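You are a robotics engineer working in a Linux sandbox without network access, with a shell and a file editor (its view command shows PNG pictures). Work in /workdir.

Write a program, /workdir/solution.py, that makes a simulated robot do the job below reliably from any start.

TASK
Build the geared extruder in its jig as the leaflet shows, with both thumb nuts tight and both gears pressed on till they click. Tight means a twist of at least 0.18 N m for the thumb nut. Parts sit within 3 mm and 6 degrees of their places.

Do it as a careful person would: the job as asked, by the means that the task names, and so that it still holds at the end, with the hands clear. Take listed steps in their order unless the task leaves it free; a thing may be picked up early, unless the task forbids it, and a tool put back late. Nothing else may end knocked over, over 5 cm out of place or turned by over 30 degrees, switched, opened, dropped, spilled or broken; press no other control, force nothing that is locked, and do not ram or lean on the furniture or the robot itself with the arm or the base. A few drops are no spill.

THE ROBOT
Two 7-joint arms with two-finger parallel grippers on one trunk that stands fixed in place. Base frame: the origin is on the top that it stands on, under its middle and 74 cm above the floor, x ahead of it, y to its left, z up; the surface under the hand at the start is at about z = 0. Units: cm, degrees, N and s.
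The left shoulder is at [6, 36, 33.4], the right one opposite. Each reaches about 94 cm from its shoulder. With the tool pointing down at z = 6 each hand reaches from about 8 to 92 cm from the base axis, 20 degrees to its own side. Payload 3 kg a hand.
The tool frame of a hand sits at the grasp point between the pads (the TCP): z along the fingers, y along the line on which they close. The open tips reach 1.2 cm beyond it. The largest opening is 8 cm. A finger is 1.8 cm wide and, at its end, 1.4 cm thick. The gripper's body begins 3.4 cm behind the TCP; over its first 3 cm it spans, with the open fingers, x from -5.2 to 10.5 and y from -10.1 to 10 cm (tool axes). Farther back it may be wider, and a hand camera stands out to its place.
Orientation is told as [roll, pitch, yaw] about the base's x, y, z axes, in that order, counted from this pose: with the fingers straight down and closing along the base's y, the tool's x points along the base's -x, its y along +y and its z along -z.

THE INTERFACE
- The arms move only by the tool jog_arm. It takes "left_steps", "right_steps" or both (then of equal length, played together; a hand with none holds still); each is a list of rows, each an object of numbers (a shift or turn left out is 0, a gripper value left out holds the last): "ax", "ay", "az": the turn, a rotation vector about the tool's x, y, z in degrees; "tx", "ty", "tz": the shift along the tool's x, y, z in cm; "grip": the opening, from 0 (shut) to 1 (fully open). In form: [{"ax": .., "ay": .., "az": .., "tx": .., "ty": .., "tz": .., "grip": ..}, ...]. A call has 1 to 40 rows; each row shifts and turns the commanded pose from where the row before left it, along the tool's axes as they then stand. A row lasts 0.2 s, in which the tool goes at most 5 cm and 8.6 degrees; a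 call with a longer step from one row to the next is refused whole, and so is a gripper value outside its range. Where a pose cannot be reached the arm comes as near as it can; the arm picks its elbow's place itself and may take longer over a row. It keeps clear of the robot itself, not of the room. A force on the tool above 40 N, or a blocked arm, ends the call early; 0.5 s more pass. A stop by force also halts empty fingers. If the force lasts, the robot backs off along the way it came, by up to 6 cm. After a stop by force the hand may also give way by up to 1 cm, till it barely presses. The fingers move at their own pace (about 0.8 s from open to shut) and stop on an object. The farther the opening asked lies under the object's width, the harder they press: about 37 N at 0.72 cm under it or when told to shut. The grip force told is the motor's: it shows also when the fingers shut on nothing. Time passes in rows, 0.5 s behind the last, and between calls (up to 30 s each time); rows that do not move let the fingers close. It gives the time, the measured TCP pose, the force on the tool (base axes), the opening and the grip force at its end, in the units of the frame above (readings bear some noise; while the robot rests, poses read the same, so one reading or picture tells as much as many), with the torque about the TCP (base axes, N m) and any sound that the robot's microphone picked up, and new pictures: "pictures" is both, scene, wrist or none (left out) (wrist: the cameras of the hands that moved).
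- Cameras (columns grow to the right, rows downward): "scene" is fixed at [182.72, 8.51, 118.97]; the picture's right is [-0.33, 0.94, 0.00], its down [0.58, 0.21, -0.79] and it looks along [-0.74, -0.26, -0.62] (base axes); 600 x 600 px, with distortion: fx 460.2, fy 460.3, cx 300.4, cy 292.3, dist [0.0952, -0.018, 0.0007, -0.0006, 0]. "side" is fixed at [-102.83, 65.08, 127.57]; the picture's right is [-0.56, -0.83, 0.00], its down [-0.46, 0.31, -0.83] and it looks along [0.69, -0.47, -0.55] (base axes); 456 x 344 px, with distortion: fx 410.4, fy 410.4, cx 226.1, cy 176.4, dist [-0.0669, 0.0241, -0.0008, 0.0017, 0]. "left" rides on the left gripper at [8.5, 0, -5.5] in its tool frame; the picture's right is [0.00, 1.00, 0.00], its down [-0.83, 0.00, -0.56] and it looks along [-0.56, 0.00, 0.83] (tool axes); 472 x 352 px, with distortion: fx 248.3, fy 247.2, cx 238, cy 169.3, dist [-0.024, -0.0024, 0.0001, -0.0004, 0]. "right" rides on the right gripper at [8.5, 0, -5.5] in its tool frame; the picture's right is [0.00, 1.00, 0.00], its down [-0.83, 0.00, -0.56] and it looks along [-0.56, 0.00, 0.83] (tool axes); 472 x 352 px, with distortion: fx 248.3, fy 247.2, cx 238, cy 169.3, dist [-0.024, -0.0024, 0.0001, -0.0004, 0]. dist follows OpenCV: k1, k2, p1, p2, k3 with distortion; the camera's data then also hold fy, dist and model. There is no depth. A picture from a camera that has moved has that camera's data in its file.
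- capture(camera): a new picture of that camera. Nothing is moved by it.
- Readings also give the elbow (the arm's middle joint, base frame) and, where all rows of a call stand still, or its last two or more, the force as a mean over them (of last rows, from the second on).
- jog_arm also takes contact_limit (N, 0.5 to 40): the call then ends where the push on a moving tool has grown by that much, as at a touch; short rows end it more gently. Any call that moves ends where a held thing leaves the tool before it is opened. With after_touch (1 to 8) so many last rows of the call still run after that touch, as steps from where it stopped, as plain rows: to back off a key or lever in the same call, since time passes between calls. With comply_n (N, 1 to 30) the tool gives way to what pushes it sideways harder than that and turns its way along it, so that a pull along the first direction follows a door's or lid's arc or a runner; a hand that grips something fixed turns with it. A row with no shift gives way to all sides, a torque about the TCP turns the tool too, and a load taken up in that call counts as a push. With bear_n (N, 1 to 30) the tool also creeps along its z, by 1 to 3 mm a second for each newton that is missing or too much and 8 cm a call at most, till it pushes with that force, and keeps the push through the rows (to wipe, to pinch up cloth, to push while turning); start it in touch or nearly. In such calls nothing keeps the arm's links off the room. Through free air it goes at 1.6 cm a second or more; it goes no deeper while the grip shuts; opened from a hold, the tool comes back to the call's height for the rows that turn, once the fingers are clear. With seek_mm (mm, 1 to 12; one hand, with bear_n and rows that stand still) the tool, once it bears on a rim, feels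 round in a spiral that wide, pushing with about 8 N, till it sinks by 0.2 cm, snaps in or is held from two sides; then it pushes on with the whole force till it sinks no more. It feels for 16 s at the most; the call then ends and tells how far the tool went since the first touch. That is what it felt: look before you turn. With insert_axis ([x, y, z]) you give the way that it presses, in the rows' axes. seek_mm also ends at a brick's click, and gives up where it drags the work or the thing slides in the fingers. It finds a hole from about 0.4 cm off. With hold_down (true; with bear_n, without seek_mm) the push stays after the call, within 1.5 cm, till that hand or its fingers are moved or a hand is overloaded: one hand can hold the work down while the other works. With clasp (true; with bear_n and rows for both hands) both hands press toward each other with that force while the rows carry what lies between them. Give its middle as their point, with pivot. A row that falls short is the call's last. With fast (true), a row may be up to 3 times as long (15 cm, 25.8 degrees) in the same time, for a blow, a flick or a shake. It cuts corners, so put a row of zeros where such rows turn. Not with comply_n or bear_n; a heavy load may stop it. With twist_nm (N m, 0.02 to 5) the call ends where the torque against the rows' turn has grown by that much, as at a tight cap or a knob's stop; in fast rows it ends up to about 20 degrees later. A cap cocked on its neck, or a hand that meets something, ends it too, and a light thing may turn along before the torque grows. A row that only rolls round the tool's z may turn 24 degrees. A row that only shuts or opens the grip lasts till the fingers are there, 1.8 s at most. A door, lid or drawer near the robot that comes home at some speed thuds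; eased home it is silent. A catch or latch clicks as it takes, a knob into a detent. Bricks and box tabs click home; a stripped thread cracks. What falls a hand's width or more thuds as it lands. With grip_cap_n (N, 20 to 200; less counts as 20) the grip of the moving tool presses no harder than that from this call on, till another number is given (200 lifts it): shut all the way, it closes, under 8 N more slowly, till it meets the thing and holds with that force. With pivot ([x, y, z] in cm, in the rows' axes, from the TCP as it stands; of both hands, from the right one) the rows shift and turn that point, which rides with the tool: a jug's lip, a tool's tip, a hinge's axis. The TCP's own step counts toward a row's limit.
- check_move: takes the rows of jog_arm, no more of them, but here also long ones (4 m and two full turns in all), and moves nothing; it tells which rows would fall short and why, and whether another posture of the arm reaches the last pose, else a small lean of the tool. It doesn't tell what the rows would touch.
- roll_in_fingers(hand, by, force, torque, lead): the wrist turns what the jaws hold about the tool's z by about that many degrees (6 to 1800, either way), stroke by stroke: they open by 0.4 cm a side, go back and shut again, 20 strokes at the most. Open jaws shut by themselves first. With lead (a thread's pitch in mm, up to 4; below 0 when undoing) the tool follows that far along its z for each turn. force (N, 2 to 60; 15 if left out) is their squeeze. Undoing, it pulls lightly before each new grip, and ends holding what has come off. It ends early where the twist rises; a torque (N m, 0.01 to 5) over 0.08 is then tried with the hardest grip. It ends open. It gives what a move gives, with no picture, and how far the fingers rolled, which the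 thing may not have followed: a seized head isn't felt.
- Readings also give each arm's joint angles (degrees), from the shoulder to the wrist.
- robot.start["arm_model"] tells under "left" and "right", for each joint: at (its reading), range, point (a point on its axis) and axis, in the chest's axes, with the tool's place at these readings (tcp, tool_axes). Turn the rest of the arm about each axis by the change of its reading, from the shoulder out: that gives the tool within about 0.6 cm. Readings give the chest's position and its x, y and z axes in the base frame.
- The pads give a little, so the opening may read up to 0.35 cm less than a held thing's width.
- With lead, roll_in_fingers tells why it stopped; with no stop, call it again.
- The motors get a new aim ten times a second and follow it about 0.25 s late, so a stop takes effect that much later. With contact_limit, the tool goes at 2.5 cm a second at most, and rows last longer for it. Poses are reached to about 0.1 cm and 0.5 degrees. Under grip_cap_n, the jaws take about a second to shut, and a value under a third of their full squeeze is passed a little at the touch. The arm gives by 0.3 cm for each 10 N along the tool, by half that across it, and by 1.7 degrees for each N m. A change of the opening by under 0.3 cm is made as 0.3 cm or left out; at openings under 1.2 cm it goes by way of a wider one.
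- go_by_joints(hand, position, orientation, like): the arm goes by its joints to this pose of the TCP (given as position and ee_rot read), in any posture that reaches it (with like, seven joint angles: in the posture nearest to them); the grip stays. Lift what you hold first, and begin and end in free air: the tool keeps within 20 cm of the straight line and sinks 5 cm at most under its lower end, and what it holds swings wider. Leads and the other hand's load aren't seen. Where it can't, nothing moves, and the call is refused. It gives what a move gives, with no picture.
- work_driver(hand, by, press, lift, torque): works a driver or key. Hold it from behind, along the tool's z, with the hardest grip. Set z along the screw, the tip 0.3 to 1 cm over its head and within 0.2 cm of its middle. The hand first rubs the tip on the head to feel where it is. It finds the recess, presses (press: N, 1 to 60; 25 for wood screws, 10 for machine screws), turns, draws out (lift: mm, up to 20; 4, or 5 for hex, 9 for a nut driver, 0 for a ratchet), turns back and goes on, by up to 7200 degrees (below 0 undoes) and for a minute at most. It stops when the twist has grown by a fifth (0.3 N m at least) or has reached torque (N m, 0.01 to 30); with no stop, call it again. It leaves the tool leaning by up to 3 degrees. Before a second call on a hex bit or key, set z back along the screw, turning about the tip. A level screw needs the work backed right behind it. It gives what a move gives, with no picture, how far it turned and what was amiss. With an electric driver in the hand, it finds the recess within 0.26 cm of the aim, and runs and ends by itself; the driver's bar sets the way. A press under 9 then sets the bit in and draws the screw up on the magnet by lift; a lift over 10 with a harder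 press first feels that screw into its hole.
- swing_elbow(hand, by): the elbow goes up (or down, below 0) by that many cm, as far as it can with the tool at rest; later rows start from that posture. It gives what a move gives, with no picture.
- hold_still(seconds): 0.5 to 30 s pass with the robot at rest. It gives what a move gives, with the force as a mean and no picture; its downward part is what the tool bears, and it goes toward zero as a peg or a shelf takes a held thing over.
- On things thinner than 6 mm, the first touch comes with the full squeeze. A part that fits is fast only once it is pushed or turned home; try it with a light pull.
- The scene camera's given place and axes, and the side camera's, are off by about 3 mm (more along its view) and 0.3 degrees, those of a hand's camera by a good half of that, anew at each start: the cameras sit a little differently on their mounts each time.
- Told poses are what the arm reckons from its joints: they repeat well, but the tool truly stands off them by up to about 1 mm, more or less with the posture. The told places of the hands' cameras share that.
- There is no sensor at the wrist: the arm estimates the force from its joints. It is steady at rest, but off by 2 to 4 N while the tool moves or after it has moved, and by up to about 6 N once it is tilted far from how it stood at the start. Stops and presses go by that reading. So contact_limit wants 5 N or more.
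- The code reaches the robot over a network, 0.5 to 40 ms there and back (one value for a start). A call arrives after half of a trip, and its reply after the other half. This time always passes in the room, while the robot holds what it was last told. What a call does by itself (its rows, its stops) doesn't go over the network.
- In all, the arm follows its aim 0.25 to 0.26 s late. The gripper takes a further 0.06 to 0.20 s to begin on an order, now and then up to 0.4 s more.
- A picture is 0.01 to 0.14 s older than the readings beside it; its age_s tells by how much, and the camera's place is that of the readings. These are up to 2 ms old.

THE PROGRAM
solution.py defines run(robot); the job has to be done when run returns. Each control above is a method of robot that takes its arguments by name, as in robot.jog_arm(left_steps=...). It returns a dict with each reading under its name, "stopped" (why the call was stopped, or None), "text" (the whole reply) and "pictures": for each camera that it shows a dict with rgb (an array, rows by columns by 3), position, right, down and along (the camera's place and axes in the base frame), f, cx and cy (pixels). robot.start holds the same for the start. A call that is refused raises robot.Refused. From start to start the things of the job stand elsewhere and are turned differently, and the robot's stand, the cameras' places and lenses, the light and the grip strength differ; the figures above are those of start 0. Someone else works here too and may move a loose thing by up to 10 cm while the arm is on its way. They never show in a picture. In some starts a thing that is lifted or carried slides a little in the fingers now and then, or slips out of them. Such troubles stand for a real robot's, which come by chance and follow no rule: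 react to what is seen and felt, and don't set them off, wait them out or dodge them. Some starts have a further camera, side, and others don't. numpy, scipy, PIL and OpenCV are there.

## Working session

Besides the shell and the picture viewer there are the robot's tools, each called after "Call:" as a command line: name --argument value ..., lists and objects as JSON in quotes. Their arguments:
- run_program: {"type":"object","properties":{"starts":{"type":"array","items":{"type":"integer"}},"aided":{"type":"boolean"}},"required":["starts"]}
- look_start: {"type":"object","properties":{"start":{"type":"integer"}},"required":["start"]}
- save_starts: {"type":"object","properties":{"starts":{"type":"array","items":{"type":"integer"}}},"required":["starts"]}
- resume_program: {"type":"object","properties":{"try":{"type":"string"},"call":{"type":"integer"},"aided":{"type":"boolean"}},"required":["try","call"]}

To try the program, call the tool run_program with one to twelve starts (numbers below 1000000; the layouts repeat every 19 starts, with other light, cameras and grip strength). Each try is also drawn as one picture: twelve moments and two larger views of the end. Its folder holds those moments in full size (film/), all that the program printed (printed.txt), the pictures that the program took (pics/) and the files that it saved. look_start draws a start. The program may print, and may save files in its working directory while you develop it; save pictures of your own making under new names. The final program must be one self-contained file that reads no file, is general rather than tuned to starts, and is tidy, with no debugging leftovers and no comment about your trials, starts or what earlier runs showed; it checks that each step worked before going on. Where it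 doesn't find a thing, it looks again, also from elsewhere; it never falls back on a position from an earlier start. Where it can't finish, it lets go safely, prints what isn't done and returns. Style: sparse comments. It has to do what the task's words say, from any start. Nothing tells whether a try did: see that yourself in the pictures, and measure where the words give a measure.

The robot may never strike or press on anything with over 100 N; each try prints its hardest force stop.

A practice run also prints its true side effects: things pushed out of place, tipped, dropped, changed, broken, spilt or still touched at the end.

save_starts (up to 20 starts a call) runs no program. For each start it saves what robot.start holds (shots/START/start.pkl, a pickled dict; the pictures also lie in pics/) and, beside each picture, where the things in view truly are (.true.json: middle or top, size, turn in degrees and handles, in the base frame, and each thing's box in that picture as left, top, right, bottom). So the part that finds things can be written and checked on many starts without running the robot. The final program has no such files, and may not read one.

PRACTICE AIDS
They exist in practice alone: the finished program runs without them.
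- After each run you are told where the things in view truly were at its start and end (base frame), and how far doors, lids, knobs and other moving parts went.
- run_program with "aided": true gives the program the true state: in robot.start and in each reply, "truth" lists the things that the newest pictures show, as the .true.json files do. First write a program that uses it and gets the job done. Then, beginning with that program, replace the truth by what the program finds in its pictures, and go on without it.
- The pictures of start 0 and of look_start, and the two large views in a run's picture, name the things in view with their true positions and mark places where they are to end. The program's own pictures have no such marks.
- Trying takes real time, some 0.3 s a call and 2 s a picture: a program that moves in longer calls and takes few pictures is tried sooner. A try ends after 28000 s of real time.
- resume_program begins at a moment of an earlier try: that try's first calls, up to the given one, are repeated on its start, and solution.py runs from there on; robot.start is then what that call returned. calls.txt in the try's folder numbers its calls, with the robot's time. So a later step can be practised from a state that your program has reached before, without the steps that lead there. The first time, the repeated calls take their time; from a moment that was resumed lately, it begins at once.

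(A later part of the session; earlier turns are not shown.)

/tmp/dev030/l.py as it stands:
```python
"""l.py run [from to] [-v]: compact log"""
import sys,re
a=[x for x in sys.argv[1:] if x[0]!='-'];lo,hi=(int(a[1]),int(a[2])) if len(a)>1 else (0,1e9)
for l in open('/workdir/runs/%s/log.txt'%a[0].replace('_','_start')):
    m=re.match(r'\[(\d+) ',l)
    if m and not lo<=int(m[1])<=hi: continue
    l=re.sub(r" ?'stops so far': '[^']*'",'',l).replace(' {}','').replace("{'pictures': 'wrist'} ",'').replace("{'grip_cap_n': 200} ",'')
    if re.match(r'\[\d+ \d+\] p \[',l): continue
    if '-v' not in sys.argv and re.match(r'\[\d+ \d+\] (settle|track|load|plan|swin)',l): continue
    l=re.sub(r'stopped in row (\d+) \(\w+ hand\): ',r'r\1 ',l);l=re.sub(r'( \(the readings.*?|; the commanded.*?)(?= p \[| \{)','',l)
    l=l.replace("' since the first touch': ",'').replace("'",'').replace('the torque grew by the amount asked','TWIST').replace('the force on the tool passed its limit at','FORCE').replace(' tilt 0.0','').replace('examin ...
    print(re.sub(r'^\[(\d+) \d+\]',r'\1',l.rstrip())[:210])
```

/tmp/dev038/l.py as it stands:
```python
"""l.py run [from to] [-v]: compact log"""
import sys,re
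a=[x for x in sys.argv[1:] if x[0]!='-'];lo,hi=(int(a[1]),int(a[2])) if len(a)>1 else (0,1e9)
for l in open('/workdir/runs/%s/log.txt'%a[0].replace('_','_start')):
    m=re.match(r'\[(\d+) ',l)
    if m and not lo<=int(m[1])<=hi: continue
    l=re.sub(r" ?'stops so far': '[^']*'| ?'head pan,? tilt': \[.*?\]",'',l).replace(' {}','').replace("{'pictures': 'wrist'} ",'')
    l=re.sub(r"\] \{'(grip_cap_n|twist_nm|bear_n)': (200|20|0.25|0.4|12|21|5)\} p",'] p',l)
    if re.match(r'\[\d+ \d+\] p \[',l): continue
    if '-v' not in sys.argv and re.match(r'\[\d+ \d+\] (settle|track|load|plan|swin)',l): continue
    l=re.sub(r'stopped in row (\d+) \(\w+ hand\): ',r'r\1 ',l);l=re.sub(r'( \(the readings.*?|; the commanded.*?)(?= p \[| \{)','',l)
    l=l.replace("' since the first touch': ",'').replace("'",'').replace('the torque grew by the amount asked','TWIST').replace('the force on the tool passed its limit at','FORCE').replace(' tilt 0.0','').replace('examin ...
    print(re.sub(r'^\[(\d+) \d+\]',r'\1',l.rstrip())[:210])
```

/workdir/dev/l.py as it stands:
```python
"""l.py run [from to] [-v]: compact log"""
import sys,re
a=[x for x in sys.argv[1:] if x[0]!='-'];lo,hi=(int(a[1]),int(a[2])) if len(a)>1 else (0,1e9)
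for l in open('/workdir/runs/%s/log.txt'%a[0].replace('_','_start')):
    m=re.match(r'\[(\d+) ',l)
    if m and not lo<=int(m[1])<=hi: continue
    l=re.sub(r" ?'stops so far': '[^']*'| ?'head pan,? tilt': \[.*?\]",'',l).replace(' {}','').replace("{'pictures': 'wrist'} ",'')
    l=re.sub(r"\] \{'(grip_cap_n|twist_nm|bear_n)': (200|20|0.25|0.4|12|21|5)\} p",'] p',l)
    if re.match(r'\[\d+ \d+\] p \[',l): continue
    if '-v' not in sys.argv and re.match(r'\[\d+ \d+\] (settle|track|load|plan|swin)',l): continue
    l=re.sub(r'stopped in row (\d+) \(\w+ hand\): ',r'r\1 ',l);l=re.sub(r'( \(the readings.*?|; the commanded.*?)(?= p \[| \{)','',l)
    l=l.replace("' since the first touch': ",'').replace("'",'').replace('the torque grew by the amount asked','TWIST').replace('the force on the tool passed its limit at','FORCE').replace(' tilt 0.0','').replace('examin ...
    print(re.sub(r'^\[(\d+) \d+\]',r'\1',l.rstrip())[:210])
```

```bash
cd /workdir && cat dev/p7_job.py
```

```text
# ---------------------------------------------------------------- the job

# seat: the part's place in the kit's axes; on: the step whose part it goes onto; entry: how high over the seat it
# meets that; short: how high over the seat the fingers let go; width, yaws, tips: how they may hold it;
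# press: the point on the part, the opening and the force with which the finger tips press it home.
Step = namedtuple("Step", "name kind seat on entry short width yaws tips press")
FIRM, LIGHT = 30, 12
STEPS = {step.name: step for step in (
    Step("motor", MOTOR, (MOTOR_X, 0, 0.5), None, 1.7, 0,
         4.2, (0, 180), [(0, 0, 2.2)], None),
    Step("shaft bearing", BEARING, (SHAFT_X, 0, DECK), None, 0.4, 0.1,
         2.4, (0,), [(0, 0, 0.4)], ((0, 0, 0.8), 1.2, FIRM)),
    Step("drive shaft", SHAFT, (SHAFT_X, 0, DECK), "shaft bearing", 0.8, 0,
         0.8, (0,), [(0, 0, 2.75)], None),
    Step("idler arm", IDLER, (*PIVOT, DECK), None, 1.5, 0.15,
         1.4, (90, -90), [(0, -0.35, 0.2)], ((0, 0.1, 0.8), 1.2, LIGHT)),
    Step("idler bearing", BEARING, (*np.add(PIVOT, IDLER_PIN), DECK + 0.8), "idler arm", 1.0, 0.42,
         2.4, (0,), [(0, 0, 0.3)], ((0, 0, 0.8), 1.2, FIRM)),
    Step("spring", SPRING, (-5.6, 2.0, DECK + 0.6), None, 1.05, 0.58,
         2.2, (-90,), [(0, 0.2, -0.05)], None),
    Step("filament guide", GUIDE, (*SOCKET, DECK), None, 0.5, 0.1,
         1.4, (-90, 90), [(0, -0.25, 1.5)], None),
    Step("cover plate", COVER, (0, 0, POST_TOP), None, 2.7, 0,
         4.4, (0, 180), [(0.6, 0, -0.3), (0.6, 0, 0.15)], ((0.6, 0, 0.6), 2.5, LIGHT)),
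    Step("first thumb nut", NUT, (STUDS_X[0], 0, COVER_TOP), None, 0.65, 0,
         2.6, (55,), [(0, 0, 0.3)], None),
    Step("second thumb nut", NUT, (STUDS_X[1], 0, COVER_TOP), None, 0.65, 0,
         2.6, (55,), [(0, 0, 0.3)], None),
    Step("small gear", PINION, (MOTOR_X, 0, 5.1), "motor", 1.8, 0.2,
         1.5, (0,), [(0, 0, 1.15)], ((0, 0, 2.1), 0, FIRM)),
    Step("large gear", WHEEL, (SHAFT_X, 0, 5.1), "drive shaft", 2.0, 0.2,
         2.4, (0,), [(0, 0, 1.15)], ((0, 0, 2.1), 1.2, FIRM)),
)}
# The leaflet's order. A step that is named again is looked over again, since later work can shift its part.
ORDER = ("motor", "shaft bearing", "drive shaft", "idler arm", "idler bearing", "idler arm", "spring",
         "filament guide", "cover plate", "first thumb nut", "second thumb nut", "filament guide",
         "small gear", "large gear", "filament guide")
LOCKING = {NUT: "is not tight", PINION: "has not clicked", WHEEL: "has not clicked"}
SNUG, TIGHT = 0.25, 0.4  # N m
STROKE, LEAD = 116, 0.1


def grasps_for(step):
    return np.array([pose(np.add(tips, EZ * 1.2), tool_axes(yaw)) for tips in step.tips for yaw in step.yaws])


def sticks(step):
    """Whether the part, once started, would take the kit along if it were lifted."""
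    return step.kind is BEARING or step.kind in LOCKING


def misfit(part, goal):
    """How far the part is from the goal: sideways, in height and in degrees, other than as it is free to turn."""
    point = np.zeros(3) if part.kind is IDLER else part.shape.middle()
    away = apply(part.T, point) - apply(goal, point)
    angle = part.kind.tilt(part.T, goal)
    if part.kind in (MOTOR, GUIDE, COVER):
        angle = min(norm(rotvec(inv(goal) @ part.T @ S)) for S in part.kind.alike)
    return norm(away[:2]), away[2], angle


class Builder:
    def __init__(self, robot):
        self.robot = robot
        self.arms = Arm(robot, "left"), Arm(robot, "right")
        self.world = None
        self.built, self.shunned = {}, []

    # ---- getting about

    def go(self, poses):
        reply = self.arm.follow(poses)
        if reply["stopped"] or self.arm.off(poses[-1]) > 1.5:
            raise Mishap(f"the arm did not get there ({reply['stopped']})")
        self.arm.raise_elbow()

    def travel(self, goal):
        """Goes up, across and down, high enough to clear any loose part wherever it has been put."""
        arm, start = self.arm, self.arm.T
        relief = self.world.relief(arm.load) if self.world else Relief([])
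        loose = [p for p in self.world.loose() if p is not arm.load] if self.world else []
        floor = max([apply(p.T, p.shape.corners)[:, 2].max() for p in loose if p.kind is not SHAFT], default=0)
        cargo = apply(arm.held, arm.load.shape.wire) if arm.load else EZ[None] * 1.2
        stride = 2.5 if arm.load else 4.0
        for height in np.arange(min(start[2, 3], goal[2, 3]), 50):
            high = [shifted(T, EZ * max(0, height - T[2, 3])) for T in (start, goal)]
            way = np.array(arm.way(*high, 0.8))
            lowest = apply_each(way, cargo)
            if max(arm.lifts(relief, way, 0, round(arm.gap, 1))[-1].max(), relief.lifts(lowest)[-1].max(),
                   floor - lowest[..., 2].min()) < -1:
                break
        corners = [start] + high + [goal]
        legs = [arm.way(a, b, stride) for a, b in zip(corners, corners[1:]) if not np.allclose(a, b)]
        self.go(sum(legs, []) or [goal])

    def use(self, arm):
        if arm is not self.arm:
            self.travel(self.arm.home)
            self.arm = arm
        if not arm.calibrated:
            self.calibrate([])

    def look_from(self, tool):
        self.travel(tool)
        return self.arm.look()

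    # ---- looking

    def calibrate(self, views):
        """Finds how the camera sits on the hand, from views all round the frame."""
        arm, frame = self.arm, self.world.frame
        views = list(views)
        for yaw, pitch in ((0, 25), (0, 0), (-90, 0), (-175, 0)):
            R = tool_axes(yaw * arm.sign, pitch)
            views.append(self.look_from(camera_pose(frame.middle() - 17 * R @ GAZE, R)))
        T, arm.mount = calibrate(views, frame.T, arm.mount)
        self.world.move_kit(T)
        arm.calibrated = True

    def wide_view(self, x, y):
        """A view from high over this point, or from as near to there as the arm gets."""
        options = list(product(range(-20, 21), (20, 10, 0)))
        tools = np.array([camera_pose((x + ahead, y, 29), tool_axes(0, pitch)) for ahead, pitch in options])
        costs = self.arm.strain(tools) + [abs(ahead) + 0.25 * (20 - pitch) for ahead, pitch in options]
        return self.look_from(tools[costs.argmin()])

    def survey_views(self, aside=0.0):
        x, y, _ = apply(self.world.board.T, (0, -6, 0))
        return [self.wide_view(x + ahead, y + aside) for ahead in (-32, -14, 4, 21)]

    def find_kit(self):
        for arm in self.arms:
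            arm.rise(max(0, arm.home[2, 3] - arm.T[2, 3]), 3.5)
        self.arms[1].move(self.arms[1].home)
        for x, y in ((40, 0), (50, 12), (30, 12), (45, -12)):
            overview = self.look_from(camera_pose((x, y, 42), tool_axes(0, 20)))
            score, T = find_frame(overview)
            if score > 0.3:
                break
        else:
            raise Mishap("the frame is not to be seen")
        world = self.world = World(T)
        self.calibrate([overview])
        world.board.T = world.frame.T
        views = self.survey_views()
        world.fit_furniture([overview] + views)
        for kind in WANTED:
            score, T = world.spot(kind, views)
            if score > 1.4 * kind.sure:
                world.parts.append(Body(kind, T))

    def viewpoints(self, arm, part):
        """The tool's poses from which the arm can see the part closely, with a cost for each."""
        place, near = part.middle(), 13.5 + 0.6 * part.shape.radius()
        outward = unit(np.cross(place - arm.shoulder, EZ))
        tools, costs = [], []
        for yaw, lean, farther in product(range(0, 360, 20), (-20, 0, 15, 30), (0, 3, 7)):
            R = rot(outward * lean) @ tool_axes(yaw)
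            eye = place - (near + farther) * R @ GAZE
            tools.append(camera_pose(eye, R))
            costs.append(0.015 * abs(lean) + 0.2 * farther + 2 * ramp(angle_between(R @ GAZE, -EZ), 40, 70)
                         + 4 * self.world.hidden_share(part, eye))
        tools = np.array(tools)
        clear = arm.lifts(self.world.relief(), tools, 0, OPEN)[-1] < -1
        return tools, np.where(clear, costs + arm.strain(tools), np.inf)

    def close_views(self, part):
        tools, costs = self.viewpoints(self.arm, part)
        if np.isfinite(costs).sum() < 4:
            self.use(self.arms[self.arm is self.arms[0]])
            tools, costs = self.viewpoints(self.arm, part)
        views = []
        for _ in range(2 * np.isfinite(costs).any()):
            best = np.argmin(costs + np.abs(self.arm.twist(tools) - self.arm.twist(self.arm.T)) / 150)
            try:
                views.append(self.look_from(tools[best]))
            except Mishap as mishap:
                print(f"Looking at the {part.kind.name}: {mishap}")
            costs = costs + 4 * ramp(norm(tools[:, :3, :3] @ GAZE - tools[best, :3, :3] @ GAZE), 0.7, 0)
        return views

    def study(self, part):
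        """Takes a close look at a part; tells whether it is there."""
        world, views = self.world, self.close_views(part)
        if norm(part.middle() - world.frame.middle()) < 9:
            world.follow_frame(views)
        score, T = world.examine(part, views)
        place = apply(T, part.shape.middle())
        needed = 1.5 if norm(place - part.middle()) > 0.8 else 1.2 if part.seat is None else 0.7
        twin = any(p.kind is part.kind and norm(p.middle() - place) < 0.6 for p in world.bodies(part))
        if twin or score < needed * part.kind.sure + 0.1 * (part.kind in (BEARING, IDLER)):
            return False
        part.T = T
        return True

    def search(self, kind, near=None):
        """Looks for a part round where it was last, and then all over the table."""
        def around():
            return [self.wide_view(max(near[0] - 6, 14), max(near[1], -6) + aside) for aside in (-5, 5)]

        looks = [partial(self.survey_views, aside) for aside in (7, -5, 20)]
        for look in looks if near is None else [around] + looks:
            views, dismissed = look(), []
            for _ in range(3):
                score, T = self.world.spot(kind, views, dismissed, fallen=True)
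                if score < 0.8 * kind.sure:
                    break
                part = Body(kind, T)
                self.world.parts.append(part)
                if self.study(part):
                    return part
                self.world.parts.remove(part)
                dismissed.append(part.middle())
        raise Mishap("it is not to be seen")

    # ---- planning

    def seat_of(self, step):
        frame = self.world.frame.T
        T = frame @ pose(step.seat)
        if step.on:
            place = apply(self.built[step.on].T, np.subtract(step.seat, STEPS[step.on].seat) + EZ * step.entry)
            T = shifted(T, (place - T[:3, 3]) * (1, 1, 0))
        if step.kind is WHEEL:  # its teeth go between those of the small gear
            phase = wrap(yaw_of(inv(frame) @ self.built["small gear"].T), PINION.period)
            T = T @ pose(yaw=-phase * WHEEL.period / PINION.period)
        return T @ pose(yaw=-1.0 * (step.kind is IDLER))

    def entered(self, part, step):
        aside, proud, angle = misfit(part, self.seat_of(step))
        return aside < 0.6 and -0.6 < proud < step.entry + 0.25 and angle < 45

    def free_places(self, part):
        """A few clear patches of the board on which to set a part down, the best first."""
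        relief, radius = self.world.relief(part), part.shape.radius()
        places = apply(self.world.board.T, lattice((25, 10, 0), 1) + (0, -3, 0))
        around = places[:, None] + lattice((11, 11, 0), 0.5)
        heights, away = relief.maps[3][tuple(relief.cell(around).T)].T - BOARD, norm(around - places[:, None])
        room, headroom = (np.where(blocked, away, 11).min(1) for blocked in (np.abs(heights) > 0.2, heights > 4.5))
        merit, found = room.clip(0, radius + 4) + 0.25 * headroom - 0.03 * norm(places - part.middle()), []
        for _ in range(3):
            found.append(places[merit.argmax()])
            merit = merit - 9 * (norm(places - found[-1]) < 9)
        return found

    def plan_direct(self, part, step, arms, relief):
        """The best way to take the part as the step needs it held."""
        grasps, plans = grasps_for(step), []
        for arm in arms:
            costs = arm.strain(self.seat_of(step) @ grasps) + 0.3 * np.arange(len(grasps)) + self.bother(arm)
            plans.append(plan_pick(part, grasps, [step.width] * len(grasps), costs, arm, relief, self.shunned))
        return min(plans, key=lambda plan: plan.cost)

    def bother(self, arm):
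        return 0.6 * (arm is not self.arm) + 0.3 * (not arm.calibrated)

    def plan(self, part, step, arms):
        """How to take the part, the grasp, and where to set it down first if it cannot be taken as the step needs."""
        relief, kind, stages = self.world.relief(part), part.kind, []

        def cheapest(body, takers):
            plan = self.plan_direct(body, step, takers, relief)
            options = [(plan, grasps_for(step)[plan.index or 0], None)]
            for arm, costs, goals in (stage for stage in stages if stage[0] in takers):
                plan = plan_pick(body, *grasps_of(kind)[:2], costs, arm, relief, self.shunned)
                options.append((plan, grasps_of(kind)[0][plan.index or 0], goals[plan.index or 0]))
            return min(options, key=lambda option: option[0].cost)

        def worth(T):
            uneven = relief.lifts(apply(T, kind.shape.wire))[2] > 0.15
            return 99 if uneven else min(cheapest(Body(kind, T), self.arms)[0].cost, 99)

        def goals_for(rests, leans):
            return np.array([World.resting(kind, place, S[:3, :3] @ lean @ R, BOARD)
                             for place, R, S, lean in product(self.free_places(part), rests, spins(12), leans)])

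        best = cheapest(part, arms)
        for rests, enough in ((kind.rests[:1], 2.5), (kind.rests, 15)):
            if best[0].cost > enough:
                worths = [worth(T) + 0.6 * enough for T in goals_for(rests, [np.eye(3)])]
                for leans, extra in (([np.eye(3)], 0), (kind.leans, 5)):
                    if leans and best[0].cost > enough + extra:
                        goals = goals_for(rests, leans)
                        costs = np.repeat(worths, len(leans)) + extra + np.linspace(0, 0.6, len(goals))
                        for arm in self.arms:
                            stages.append((arm, *plan_rests(kind, goals, costs + self.bother(arm), arm, relief)))
                        best = cheapest(part, arms)
        return best

    # ---- handling

    def take(self, part, plan, grasp):
        arm, pick = self.arm, plan.pick
        up = unit(EZ - pick[:3, 1] * pick[2, 1])
        clear = np.max((apply(part.T, part.shape.corners) - pick[:3, 3]) @ up) + 1.5
        self.travel(shifted(pick, up * (clear + 1.5)))
        score, T = self.world.track(part, [arm.look()], 0.4, 1.0)
        if score < part.kind.sure:
            raise Mishap("it is no longer where it was")
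        pick, part.T = T @ inv(part.T) @ pick, T @ plan.relabel
        arm.grip(plan.gap)
        if arm.settle(shifted(pick, up * clear)):
            arm.settle(pick)
        if arm.off(pick) > 0.4:
            raise Mishap("the fingers met something beside it")
        before = arm.T
        arm.grip(0, grip_cap_n=200)
        if not -0.45 < arm.gap - plan.width < 0.25 + 0.08 * plan.width or arm.gap < 0.15:
            raise Mishap("the fingers did not close on it")
        arm.load, arm.width = part, min(arm.gap, plan.width)
        part.seat, part.worked, part.locked = None, 0, False
        arm.held = shifted(inv(grasp), apply(inv(before), pick[:3, 3]) * (1, 0, 1))
        arm.move(shifted(arm.T, up * 3), 0.6)
        self.check_load(arm.look())

    def check_load(self, view):
        """Sees how the part now lies in the fingers."""
        arm, part = self.arm, self.arm.load
        sights, axes = self.world.sights([view], part.kind, part.middle(), part), arm.T[:3, :3]
        T = refine(sights, part.T, spread=(0.03, 0.03, 0.003, 0.05, 0.1, 0.2), axes=axes, reaches=(4, 3, 2, 2, 1.5))
        _, slid = climb(sights, T, [axes[:, 1]], [axes[:, 2]], (10, 5, 2))
        slid = refine(sights, slid, spread=(0.02, 0.03, 0.3, 0.1, 5, 0.2), axes=axes)
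        if match(sights, slid)[0] > match(sights, T)[0] + 0.05:
            T = slid
        arm.held, part.T = inv(arm.T) @ T, T

    def let_go(self, wider=0.4):
        arm = self.arm
        arm.load = None
        arm.grip(arm.gap + wider)
        arm.rise(3.5)
        arm.grip(OPEN)

    def set_down(self, goal):
        arm = self.arm
        self.travel(shifted(goal @ inv(arm.held), EZ * 2))
        self.check_load(arm.look())
        tool = goal @ inv(arm.held)
        arm.settle(shifted(tool, EZ * 0.6))
        arm.feel(shifted(tool, -EZ * 0.3), 0.1)
        self.let_go(1.0)

    def hover(self, step):
        """Holds the part over its seat and looks; gives the tool's pose with which it would be seated."""
        arm, world = self.arm, self.world
        self.travel(shifted(self.seat_of(step) @ inv(arm.held), EZ * (step.entry + 2)))
        view = arm.look()
        self.check_load(view)
        world.follow_frame([view])
        return self.seat_of(step) @ inv(arm.held)

    def caught(self):
        """Whether the held part is stopped on both sides, and so has gone onto its pin or stud."""
        arm, here, stops = self.arm, self.arm.T, []
        for side in (1, -1):
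            if arm.feel(here @ pose(EY * 0.55 * side), 0.05):
                stops.append(arm.T)
        arm.feel(blend(*stops, 0.5) if len(stops) == 2 else here, 0.1)
        return len(stops) == 2

    def insert(self, step):
        """Lowers the held part to its seat, and feels for the way in if it does not go straight in."""
        arm = self.arm
        deep = step.short + np.clip(0.45 * (step.entry - step.short), 0.17, 0.4)
        widths = {NUT: (2,), SPRING: ()}.get(step.kind, (3, 4))
        for attempt in range(3):
            tool, found = self.hover(step), False
            if arm.settle(shifted(tool, EZ * (step.entry + 0.35))):
                arm.feel(shifted(arm.T, EZ * (tool[2, 3] + (step.short or -0.2) - arm.T[2, 3])), 0.12)
            for width in widths:
                if deep < arm.T[2, 3] - tool[2, 3] < step.entry + 0.4:
                    found = arm.jog([{}] * 3, bear_n=9, seek_mm=width)["stopped"]
                    if not found:
                        arm.jog([{}] * 5, bear_n=1)
                        break
            away = arm.T[:3, 3] - tool[:3, 3]
            if norm(away[:2]) < 0.6 and away[2] > -0.4:
                if away[2] < deep + 0.03 or (found and step.kind is NUT) or (sticks(step) and self.caught()):
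                    return
                if step.kind is SPRING and attempt and away[2] < step.entry + 0.25:
                    return
            arm.rise(step.entry + 2 - away[2])
        raise Mishap("it does not go in")

    def nudge(self, part):
        """Slides a part that the fingers cannot get round to a freer place."""
        relief = self.world.relief(part)
        options = [(-cost - 3 * self.bother(arm), arm, *way) for arm in self.arms
                   for cost, *way in pushes(part, arm, relief)]
        if not options:
            raise Mishap("the fingers cannot get at it")
        _, arm, start, end = best_of(options)
        self.use(arm)
        self.reach_down(start, 0, 2)
        arm.feel(end, 0.3)
        part.T = shifted(part.T, (arm.T - start)[:3, 3] * 0.9)
        arm.feel(shifted(arm.T, unit((start - end)[:3, 3]) * 0.5))
        arm.rise(6)
        arm.grip(OPEN)

    def fetch(self, part, step):
        """Puts the part in, or else down in a way in which it can be taken better."""
        plan, grasp, rest = self.plan(part, step, self.arms)
        if plan.arm not in (None, self.arm):
            self.use(plan.arm)
            if not self.study(part):
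                raise Mishap("it is no longer where it was")
            plan, grasp, rest = self.plan(part, step, [self.arm])
        if np.isinf(plan.cost):
            self.nudge(part)
            return
        self.shunned.append(plan.pick)
        self.take(part, plan, grasp)
        self.shunned.pop()
        if rest is not None:
            self.set_down(rest)
            return
        self.arm.clicked = False
        self.insert(step)
        if step.kind is NUT:
            self.arm.jog([{"az": STROKE / 14}] * 14, bear_n=5)
        self.let_go(0.7 if step.kind is NUT else 0.4)

    # ---- finishing

    def reach_down(self, tool, gap, clear):
        """Comes down to a pose from this far above it, with the fingers at this opening."""
        arm = self.arm
        self.travel(shifted(tool, EZ * (clear + 1.5)))
        arm.grip(gap)
        if arm.settle(shifted(tool, EZ * clear)):
            arm.settle(tool)
        if arm.off(tool) > 0.5:
            raise Mishap("the fingers met something on their way down")

    def press(self, part, step, proud):
        arm, (point, gap, force) = self.arm, step.press
        self.reach_down(self.seat_of(step) @ pose(np.add(point, EZ * (1.5 + max(proud, 0))), DOWN), gap, 0)
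        for push in range(LIGHT, force + 1, 9):
            arm.jog([{}] * 9, bear_n=push)
        if step.kind in LOCKING and not arm.clicked:
            arm.jog([{"tz": 0.04}] * 4)
        arm.jog([{}] * 9, bear_n=1)
        part.worked, part.locked = part.worked + 1, arm.clicked
        arm.rise(3)
        arm.grip(OPEN)

    def tighten(self, part, step, proud):
        """Runs the nut down stroke by stroke, till it withstands a twist well over the one asked for."""
        arm, seat = self.arm, self.seat_of(step) @ pose(np.add(step.tips[0], EZ * 1.2), DOWN)
        self.reach_down(shifted(seat, EZ * max(proud, 0)), 3.3, 1.6)
        snug = False
        for _ in range(32):
            away = apply(inv(arm.T), seat[:3, 3] + EZ * max(proud, 0.05))
            back = (yaw_of(arm.T @ inv(seat)) - STROKE / 2) / 6
            arm.jog([{"grip": 3.3 / OPEN}, dict(zip(ROW, away.tolist()))] + [{"az": back}] * 6 + [{}, {"grip": 0}],
                    grip_cap_n=200 if snug else 20)
            if abs(arm.gap - step.width) > 0.5:
                raise Mishap("it is not between the fingers")
            rows, twist = (40, TIGHT) if snug else (6, SNUG)
            resisted = "torque" in str(arm.jog([{"az": STROKE / rows}] * rows, twist_nm=twist)["stopped"])
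            part.locked = snug and resisted
            if part.locked:
                break
            snug = resisted
            proud -= LEAD * (STROKE / 2 - yaw_of(arm.T @ inv(seat))) / 360
        part.worked += 1
        self.let_go(0.9)

    def square_idler(self):
        """Swings the idler arm clear of the spring's place, by closing the fingers loosely round its paddle."""
        idler = self.world.frame.T @ pose((*PIVOT, DECK), yaw=-2.4)
        self.reach_down(idler @ pose((-0.06, 5.95, 2.5), tool_axes(-90)), 4.0, 1.2)
        self.arm.jog([{"grip": gap / OPEN} for gap in np.linspace(3.5, 1.45, 6).tolist()] + [{}])
        self.let_go(1.0)

    def centre_spring(self, part, step):
        """Slides a spring that leans on one end into its channel, by closing the fingers loosely round it."""
        self.square_idler()
        tool = shifted(self.seat_of(step) @ grasps_for(step)[0], EZ * (step.short + 0.12))
        aside = float(np.clip(apply(inv(tool), part.middle())[1], -0.3, 0.3))
        self.reach_down(tool @ pose(EY * aside), 3.6, 1.7)
        self.arm.jog([{"ty": -aside / 4, "grip": gap / OPEN} for gap in (3.1, 2.7, 2.3, 1.9)] + [{}])
        self.let_go(0.7)
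        part.worked += 1

    def right_guide(self):
        """Pushes the top of the filament guide back upright with one finger tip, beside its fitting."""
        arm, R = self.arm, rot(EX * -34 * ("large gear" in self.built)) @ DOWN
        way = [self.world.frame.T @ pose((SOCKET[0] + 1.25, SOCKET[1] + ahead, DECK + high), R) @ pose((0, -OPEN / 2, -1.2))
               for ahead, high in ((2.3, 1.45), (1.45, 1.45), (0.45, 1.75))]
        self.reach_down(way[0], OPEN, 3.5)
        if arm.settle(way[1]):
            arm.feel(way[2], 0.07)
        arm.move(way[0], 0.15)
        arm.rise(5)

    def advance(self, part, step):
        """Brings the part, as just seen, one move nearer to being built in; tells whether it already is."""
        aside, proud, angle = misfit(part, self.seat_of(step))
        if step.kind is NUT:  # it cannot lean on its stud
            angle = 0
        inside = self.entered(part, step) and angle < 15
        seated = inside and proud < 0.25 and angle < 10
        stuck = inside and sticks(step) and (proud < step.entry - 0.12 or step.kind is NUT)
        fast = seated and (part.locked or step.kind not in LOCKING)
        due = inside and part.worked < (1 if fast else 2 + stuck)
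        if inside and step.kind is IDLER and not -4.5 < yaw_of(inv(self.world.frame.T) @ part.T) < 0.6:
            self.square_idler()
        elif due and step.kind is NUT:
            self.tighten(part, step, proud)
        elif due and step.press and (sticks(step) or proud > 0.18):
            self.press(part, step, proud)
        elif seated:
            return True
        elif stuck or (part.locked and aside < 1):
            raise Mishap("it sticks short of its seat")
        elif step.kind is SPRING and self.entered(part, step) and part.worked < 2:
            self.centre_spring(part, step)
        elif step.kind is GUIDE and "cover plate" in self.built:
            if not self.entered(part, step):
                raise Mishap("it has left its socket, and the cover plate is in the way")
            self.right_guide()
        else:
            self.fetch(part, step)
        return False

    # ---- the whole

    def locate(self, part, step):
        """Looks closely at the part, or at any that the step can use; searches if it is not there."""
        if part not in self.world.parts:
            seat = self.seat_of(step)[:3, 3]
            part = min(self.world.loose(step.kind), key=lambda p: norm(p.middle() - seat), default=None)
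        if part is None:
            return self.search(step.kind)
        if not self.entered(part, step):
            part.T = shifted(part.T, EZ * min(0, self.world.relief(part).lifts(apply(part.T, part.shape.wire))[0]))
            self.use(self.plan(part, step, self.arms)[0].arm or self.arm)
        if self.study(part) or (self.entered(part, step) and self.study(part)):
            return part
        self.world.parts.remove(part)
        return self.search(step.kind, part.middle())

    def recover(self):
        """Puts down what the hand still holds, and gets the hand clear."""
        arm, part = self.arm, self.arm.load
        if part:
            try:
                arm.rise(3)
                self.set_down(World.resting(part.kind, self.free_places(part)[0], part.T[:3, :3], BOARD))
                return
            except (Mishap, self.robot.Refused) as mishap:
                print(f"{part.kind.name}: {mishap}")
        self.let_go(0.6)
        arm.untangle()

    def withdraw(self):
        for _ in range(3):
            try:
                if self.arm.load or self.arm.gap < OPEN - 0.5:
                    self.recover()
                return self.travel(self.arm.home)
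            except (Mishap, self.robot.Refused) as mishap:
                print(f"Withdrawing: {mishap}")

    def build(self, step):
        part, mishaps, self.shunned = self.built.pop(step.name, None), 0, []
        for _ in range(20):
            try:
                part = self.locate(part, step)
                if self.advance(part, step):
                    part.seat = inv(self.world.frame.T) @ part.T
                    self.built[step.name] = part
                    return
            except (Mishap, self.robot.Refused) as mishap:
                print(f"{step.name}: {mishap}")
                self.recover()
                mishaps += 1
                if mishaps > 7:
                    break
                if mishaps % 3 == 0 and part in self.world.loose() and not self.entered(part, step):
                    self.world.parts.remove(part)  # it may have been mistaken
        raise Mishap(f"the {step.name} could not be built in")


def run(robot):
    builder = Builder(robot)
    try:
        builder.find_kit()
        for name in ORDER:
            builder.build(STEPS[name])
    except Exception as error:
        print(f"Stopped: {error}.")
    builder.withdraw()
    faults = [f"the {name} is not built in" for name in STEPS if name not in builder.built]
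    faults += [f"the {name} {LOCKING[p.kind]}" for name, p in builder.built.items() if p.kind in LOCKING and not p.locked]
    print(f"Not done: {'; '.join(faults)}." if faults else "The extruder is built.")
```

```bash
cd /workdir && cat dev/p6_plan.py; python3 dev/l.py 038_88 255 400 | head -60
```

```text
# ---------------------------------------------------------------- grasps

Plan = namedtuple("Plan", "cost arm index width gap pick relabel")
PALM_CORNERS = PALM[ConvexHull(PALM).vertices]
ROLLS = (0, -12, 12)  # the jaws square up a part that they meet this much askew


@lru_cache(None)
def grasps_of(kind):
    """The tool's poses in the part's axes, with the width and the cost of each."""
    found = []
    for middle, closing, width, half, cost in kind.grips:
        face = middle + lattice((1, 1, 1), 1 / 3) * half
        hand = np.r_[finger_points(width + 0.3, width + 0.3), PALM[PALM[:, 2] > -5]]
        options = []
        for side, angle in product((1, -1), range(0, 360, 15)):
            R = rot(closing * angle) @ np.c_[np.cross(EZ, closing * side), closing * side, -EZ]
            for beyond, aside in product((-0.2, 0, 0.2, 0.4, 0.6, 0.85), (0, 0.3, -0.3, 0.6, -0.6)):
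                G = pose(middle + R @ [aside, 0, beyond - 1.2], R)
                x, _, z = apply(inv(G), face).T
                covered = ramp(np.maximum(abs(x), abs(z - 0.35)), 0.95, 0.6).mean()
                if covered > 0.15 and kind.shape.distance(apply(G, hand)).min() > 0.05:
                    options.append((G, covered, cost + 0.5 * abs(aside)))
        most = max(covered for _, covered, _ in options)
        found += [(G, width, extra + 0.8 * (most / covered - 1)) for G, covered, extra in options]
    return [np.array(column) for column in zip(*found)]


def lean_of(tools):
    return np.degrees(np.arccos(np.clip(-tools[..., 2, 2], -1, 1)))


def crowding(lifts):
    """A cost for a hand that comes near things, infinite where it would touch them."""
    return np.where(lifts[1] < 0, np.array([1, 0.5, 1, 0.6, 0.3]) @ ramp(lifts, -0.12, 0.2), np.inf)


def plan_pick(part, grasps, widths, costs, arm, relief, shunned):
    """The cheapest of these grasps by which the arm can take the part, other than as it failed before."""
    starts = np.array([part.T @ S for S in part.kind.alike])
    rolls = np.array([pose(EZ * 0.7, rot(EX * a)) @ pose(-EZ * 0.7) for a in ROLLS])
    picks = ((starts @ grasps[:, None])[:, :, None] @ rolls).reshape(len(grasps), -1, 4, 4)
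    bounds = costs[:, None] + arm.strain(picks) + np.tile(np.abs(ROLLS) / 8, len(starts))
    bounds += np.where(lean_of(picks) < 62, 0.02 * lean_of(picks), np.inf)
    for T in shunned:
        bounds += 1.0 * (np.abs(picks - T)[..., :3, :3].max((-1, -2)) < 0.4)
    best = Plan(np.inf, *[None] * 6)
    for i in np.argsort(bounds.min(1)):
        for slack, extra in ((1.4, 0), (0.7, 0.5)):
            hopeful = np.flatnonzero(bounds[i] + extra < best.cost)
            if len(hopeful):
                gap = min(widths[i] + slack, OPEN)
                totals = bounds[i, hopeful] + extra + crowding(arm.lifts(relief, picks[i, hopeful], widths[i], gap))
                if totals.min() < best.cost:
                    j = hopeful[totals.argmin()]
                    S = part.kind.alike[j // len(ROLLS)]
                    best = Plan(totals.min(), arm, i, widths[i], gap, picks[i, j], S)
    return best


def plan_rests(kind, goals, worth, arm, relief):
    """For each grasp, the cost of setting the part down in the best of these poses, and that pose."""
    grasps, widths, costs = grasps_of(kind)
    puts = goals @ grasps[:, None]
    totals = worth + arm.strain(puts) + np.where(lean_of(puts) < 62, 0.01 * lean_of(puts), np.inf)
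    totals[(puts[..., 2, :3] @ PALM_CORNERS.T).min(-1) + puts[..., 2, 3] < BOARD] = np.inf
    for i in np.flatnonzero(np.isfinite(totals).any(1)):
        for few in np.split(np.argsort(totals[i])[:16], [4]):
            checked = totals[i, few] + crowding(arm.lifts(relief, puts[i, few], widths[i], widths[i] + 1))
            if np.isfinite(checked).any():
                break
        totals[i] = np.inf
        totals[i, few] = checked
    return costs + totals.min(1), goals[totals.argmin(1)]


def pushes(part, arm, relief):
    """Ways to slide the part with the shut fingers: the cost of then taking it, and the tool's first and last pose."""
    wire, middle = apply(part.T, part.shape.wire), part.middle()
    fingers = finger_points(0, 0)
    for bearing in range(0, 360, 30):
        axes, starts = rot(EZ * bearing), []
        along, across, up = ((wire - middle) @ axes).T
        for turn, pitch, aside in product(range(0, 360, 90), (0, -25, 20), (0, -0.9, 0.9)):
            points = fingers @ tool_axes(turn, pitch).T
            low = points[:, 2].min()
            nose = points[points[:, 2] < low + np.ptp(up), 0].max()
            place = along[np.abs(across - aside) < 1.7].min(initial=0) - nose - 0.4, aside, up.min() + 0.2 - low
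            starts.append((abs(aside) + abs(pitch) / 50, pose(middle, axes) @ pose(place, tool_axes(turn, pitch))))
        for far in (2.5, 5, 8, 11):
            shifts = np.arange(0, far + 0.6, 0.5)[:, None] * axes[:, 0]
            if relief.lifts(wire + shifts[2:-1, None])[0].max() > 0.3:
                break
            ways = np.array([[shifted(T, s) for s in shifts] for _, T in starts])
            costs = [extra + np.max(arm.strain(way) + crowding(arm.lifts(relief, way, 0, 0)))
                     for (extra, _), way in zip(starts, ways)]
            if np.isfinite(min(costs)):
                then = plan_pick(Body(part.kind, shifted(part.T, shifts[-2])), *grasps_of(part.kind), arm, relief, [])
                yield (min(then.cost, 30) + 0.5 * min(costs) + 0.05 * far, *ways[np.argmin(costs), [0, -1]])


260 DROP filament guide [45.94 8.23 11.9]
261 PRINT filament guide: it slipped out of the fingers
261 >> recover
268 ex filament guide 0.58 [46.56 8.16 3.66] yaw -30.0 tilt 57.3 | true [45.8 8.4 4.5] yaw 134.0 tilt 61 err [0.05 -0.11 0.02]
268 >> nudge
268 PRINT filament guide: the fingers cannot get at it
268 >> recover
275 ex filament guide 0.60 [46.56 8.22 3.63] yaw -29.6 tilt 59.2 | true [45.8 8.4 4.5] yaw 134.0 tilt 61 err [0.03 -0.12 -0.01]
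275 >> nudge
275 PRINT filament guide: the fingers cannot get at it
275 >> recover
278 >> search
286 spot filament guide 0.49 [45.09 7.34 4.72] yaw -2.5 tilt 112.9
290 ex filament guide 0.51 [46.77 8.54 3.89] yaw -25.8 tilt 71.7 | true [45.8 8.4 4.5] yaw 134.0 tilt 61 err [0.11 -0. 0.11]
290 >> nudge
290 PRINT filament guide: the fingers cannot get at it
290 >> recover
297 ex filament guide 0.60 [46.56 8.19 3.63] yaw -29.8 tilt 58.4 | true [45.8 8.4 4.5] yaw 134.0 tilt 61 err [0.04 -0.14 -0.]
297 >> nudge
297 PRINT filament guide: the fingers cannot get at it
297 >> recover
304 ex filament guide 0.62 [46.55 8.16 3.61] yaw -30.1 tilt 58.4 | true [45.8 8.4 4.5] yaw 134.0 tilt 61 err [0.03 -0.16 -0.02]
304 >> nudge
304 PRINT filament guide: the fingers cannot get at it
304 >> recover
307 >> search
316 spot filament guide 0.44 [45.51 7.61 3.41] yaw -78.2 tilt 38.2
320 ex filament guide 0.62 [46.57 8.15 3.6] yaw -29.1 tilt 58.2 | true [45.8 8.4 4.5] yaw 134.0 tilt 61 err [0.05 -0.16 -0.04]
320 >> nudge
320 PRINT filament guide: the fingers cannot get at it
320 >> recover
327 ex filament guide 0.62 [46.54 8.18 3.62] yaw -29.4 tilt 57.8 | true [45.8 8.4 4.5] yaw 134.0 tilt 61 err [0.03 -0.13 -0.01]
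327 >> nudge
327 PRINT filament guide: the fingers cannot get at it
327 >> recover
330 PRINT Stopped: the filament guide could not be built in.
331 PRINT Not done: the filament guide is not built in; the cover plate is not built in; the first thumb nut is not built in; the second thumb nut is not built in; the small gear is not built in; the large gear
331 PRINT built 6
331 END real 2975 cpu 1191 built 6
```

```bash
cd /workdir && ls runs/038_start88/ | head -20; ls runs/038_start88/pics | sed -n '1,400p' | grep png | grep -E '^(26|27)' ; cat dev/m.py; cat dev/t2.py; cat dev/off.py
```

```text
calls.txt
d036_ex.jpg
d038_tr.jpg
d044_ld.jpg
d046_ld.jpg
d046_tr.jpg
d055_ex.jpg
d055_tr.jpg
d059_ex.jpg
d061_tr.jpg
d067_ld.jpg
d069_ld.jpg
d069_tr.jpg
d079_ex.jpg
d079_tr.jpg
d092_ex.jpg
d092_tr.jpg
d096_ex.jpg
d098_tr.jpg
d104_ld.jpg
261_left.png
264_left.png
266_left.png
272_left.png
274_left.png
"""m.py dir cols [scale] patterns... -> /tmp/a.jpg"""
import sys,glob;sys.path.insert(0,'/workdir/dev')
from util import *
d=glob.glob('/workdir/runs/'+sys.argv[1]+'*')[0] if '_' not in sys.argv[1] else '/workdir/runs/'+sys.argv[1];cols=int(sys.argv[2]);sc=float(sys.argv[3]);ims=[]
for p in sys.argv[4:]:
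    for f in sorted(glob.glob(d+'/'+p+'*[gG]')):
        im=np.array(Image.open(f).convert('RGB'));h=im.shape[0]
        for part in ([im[:,i:i+h].copy() for i in range(0,im.shape[1],h)] if f.endswith('jpg') else [im]):
            part=cv2.resize(part,None,fx=sc,fy=sc,interpolation=cv2.INTER_AREA);cv2.putText(part,f.split('/')[-1][:-4],(3,14),0,.5,(255,255,255),1);ims.append(part)
save(tile(ims,cols))
exec(open('/workdir/dev/off.py').read())
import time
class R: start=pickle.load(open('/workdir/shots/0/start.pkl','rb'))
def show(b,part,step):
    t=time.time();p,g,rest=b.plan(part,STEPS[step],b.arms)
    print(step,part.middle(),'%.1fs'%(time.time()-t),'NONE' if p.arm is None else ('%.2f'%p.cost,p.arm.side,'w %.1f lean %.0f'%(p.width,lean_of(p.pick)),'tips',apply(g,EZ*1.2),'direct' if rest is None else brief(rest)))
    return rest
b=Builder(R)
def setup(run,call):
    e=[e for e in events(run,'examine') if e.call==call][0];b.world=e.world
    b.built={n:e.world.parts[i] for n,i in e.state['built'].items()}
    t=time.time();sc,T=e.world.examine(e.part,e.views);e.part.T=T;print('%.1fs'%(time.time()-t),'%.2f'%sc,brief(T),e.part.middle(),e.true()['centre'],e.true()['tilt'])
    return e
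def chain(e,step):
    for i in range(4):
        r=show(b,e.part,step)
        if r is None: break
        e.part.T=r
if __name__=='__main__':
  for run,call in (('030_start21',118),('030_start21',137),('030_start34',109),('030_start34',148)): chain(setup(run,call),'idler arm')
"""offline replay: exec this. events(run) -> list of Ev(name, part, views, world, truth, call, load)"""
import glob,pickle,sys,types
sys.path.insert(0,'/workdir/dev')
for _f in sorted(glob.glob('/workdir/dev/p[0-9]_*.py')): exec(compile(open(_f).read(),_f,'exec'))
from util import load,tile,save
np.set_printoptions(precision=2,suppress=True,linewidth=200)
KINDS={k.name:k for k in WANTED}
NM = {'motor': 'extruder motor', 'bearing': 'sealed bearing', 'spring': 'idler spring'}
def mkworld(s):
    w=World(s['frame']);w.board.T=s['board'];w.leaflet.T=s['leaflet']
    for n,T,seat in s['parts']:
        w.parts.append(Body(KINDS[n],T));w.parts[-1].seat=seat
    return w
class Ev:
    def __init__(s,run,pics,e):
        s.run=run;s.name,pi,s.metas,s.state,s.truth=e;s.pics=pics;s.world=mkworld(s.state);s.call=s.state['calls']
        s.part=s.world.parts[pi] if isinstance(pi,int) else s.world.frame if pi is None else None
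        s.kind=s.part.kind if s.part else KINDS[pi]
    @property
    def views(s):
        if not hasattr(s,'_v'): s._v=[View(load(s.pics[i]),T,gap,s.state['arms'][side=='right'][0],wood) for i,T,gap,side,wood in s.metas]
        return s._v
    def true(s,T=None,kind=None):
        kind=kind or s.kind;T=s.part.T if T is None else T
        c=[t for t in s.truth if t['name']==NM.get(kind.name,kind.name)];m=apply(T,kind.shape.middle())
        return min(c,key=lambda t:norm(m-t['centre'])) if c else None
def events(run,name=None,kind=None):
    d='/workdir/runs/'+run;ev=pickle.load(open(d+'/events.pkl','rb'))
    pics=sorted([f for f in glob.glob(d+'/pics/*.png') if '/000_' not in f and ('left' in f or 'right' in f)],key=lambda f:int(f.split('/')[-1].split('_')[0]))
    import json
    P=np.array([json.load(open(f[:-3]+'json'))['position'] for f in pics]);ms={m[0]:m for e in ev for m in e[2]};found={};off=0
    for i in sorted(ms):
        while norm(P[i+off]-apply(ms[i][1],CAMERA))>.8: off+=1
        found[i]=pics[i+off]
    pics=found
    out=[Ev(run,pics,e) for e in ev if name in (None,e[0])]
    return [e for e in out if kind in (None,e.kind)]
def brief(T): return '%s yaw %.1f tilt %.1f' % (T[:3, 3], yaw_of(T), angle_between(EZ, T[:3, 2]))
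def draw(v,centre,r,items=(),px=400,text=''):
    """items: (sight,T)"""
    c=v.project(np.asarray(centre,float));k=px/(2*r);M=np.array([[k,0,px/2-k*c[0]],[0,k,px/2-k*c[1]]])
    im=cv2.warpAffine(v.image.clip(0,255).astype(np.uint8),M,(px,px),flags=cv2.INTER_CUBIC)
    for (sg,T),col in zip(items,[(0,255,255),(255,0,255),(0,255,0)]*5):
        for p in sg.edges(T)[1]:
            x,y=np.rint(M@np.r_[p,1]).astype(int)
            if 0<x<px and 0<y<px: im[y-1:y+1,x-1:x+1]=col
    cv2.putText(im,text,(3,14),0,.5,(255,255,255),1);return im
```

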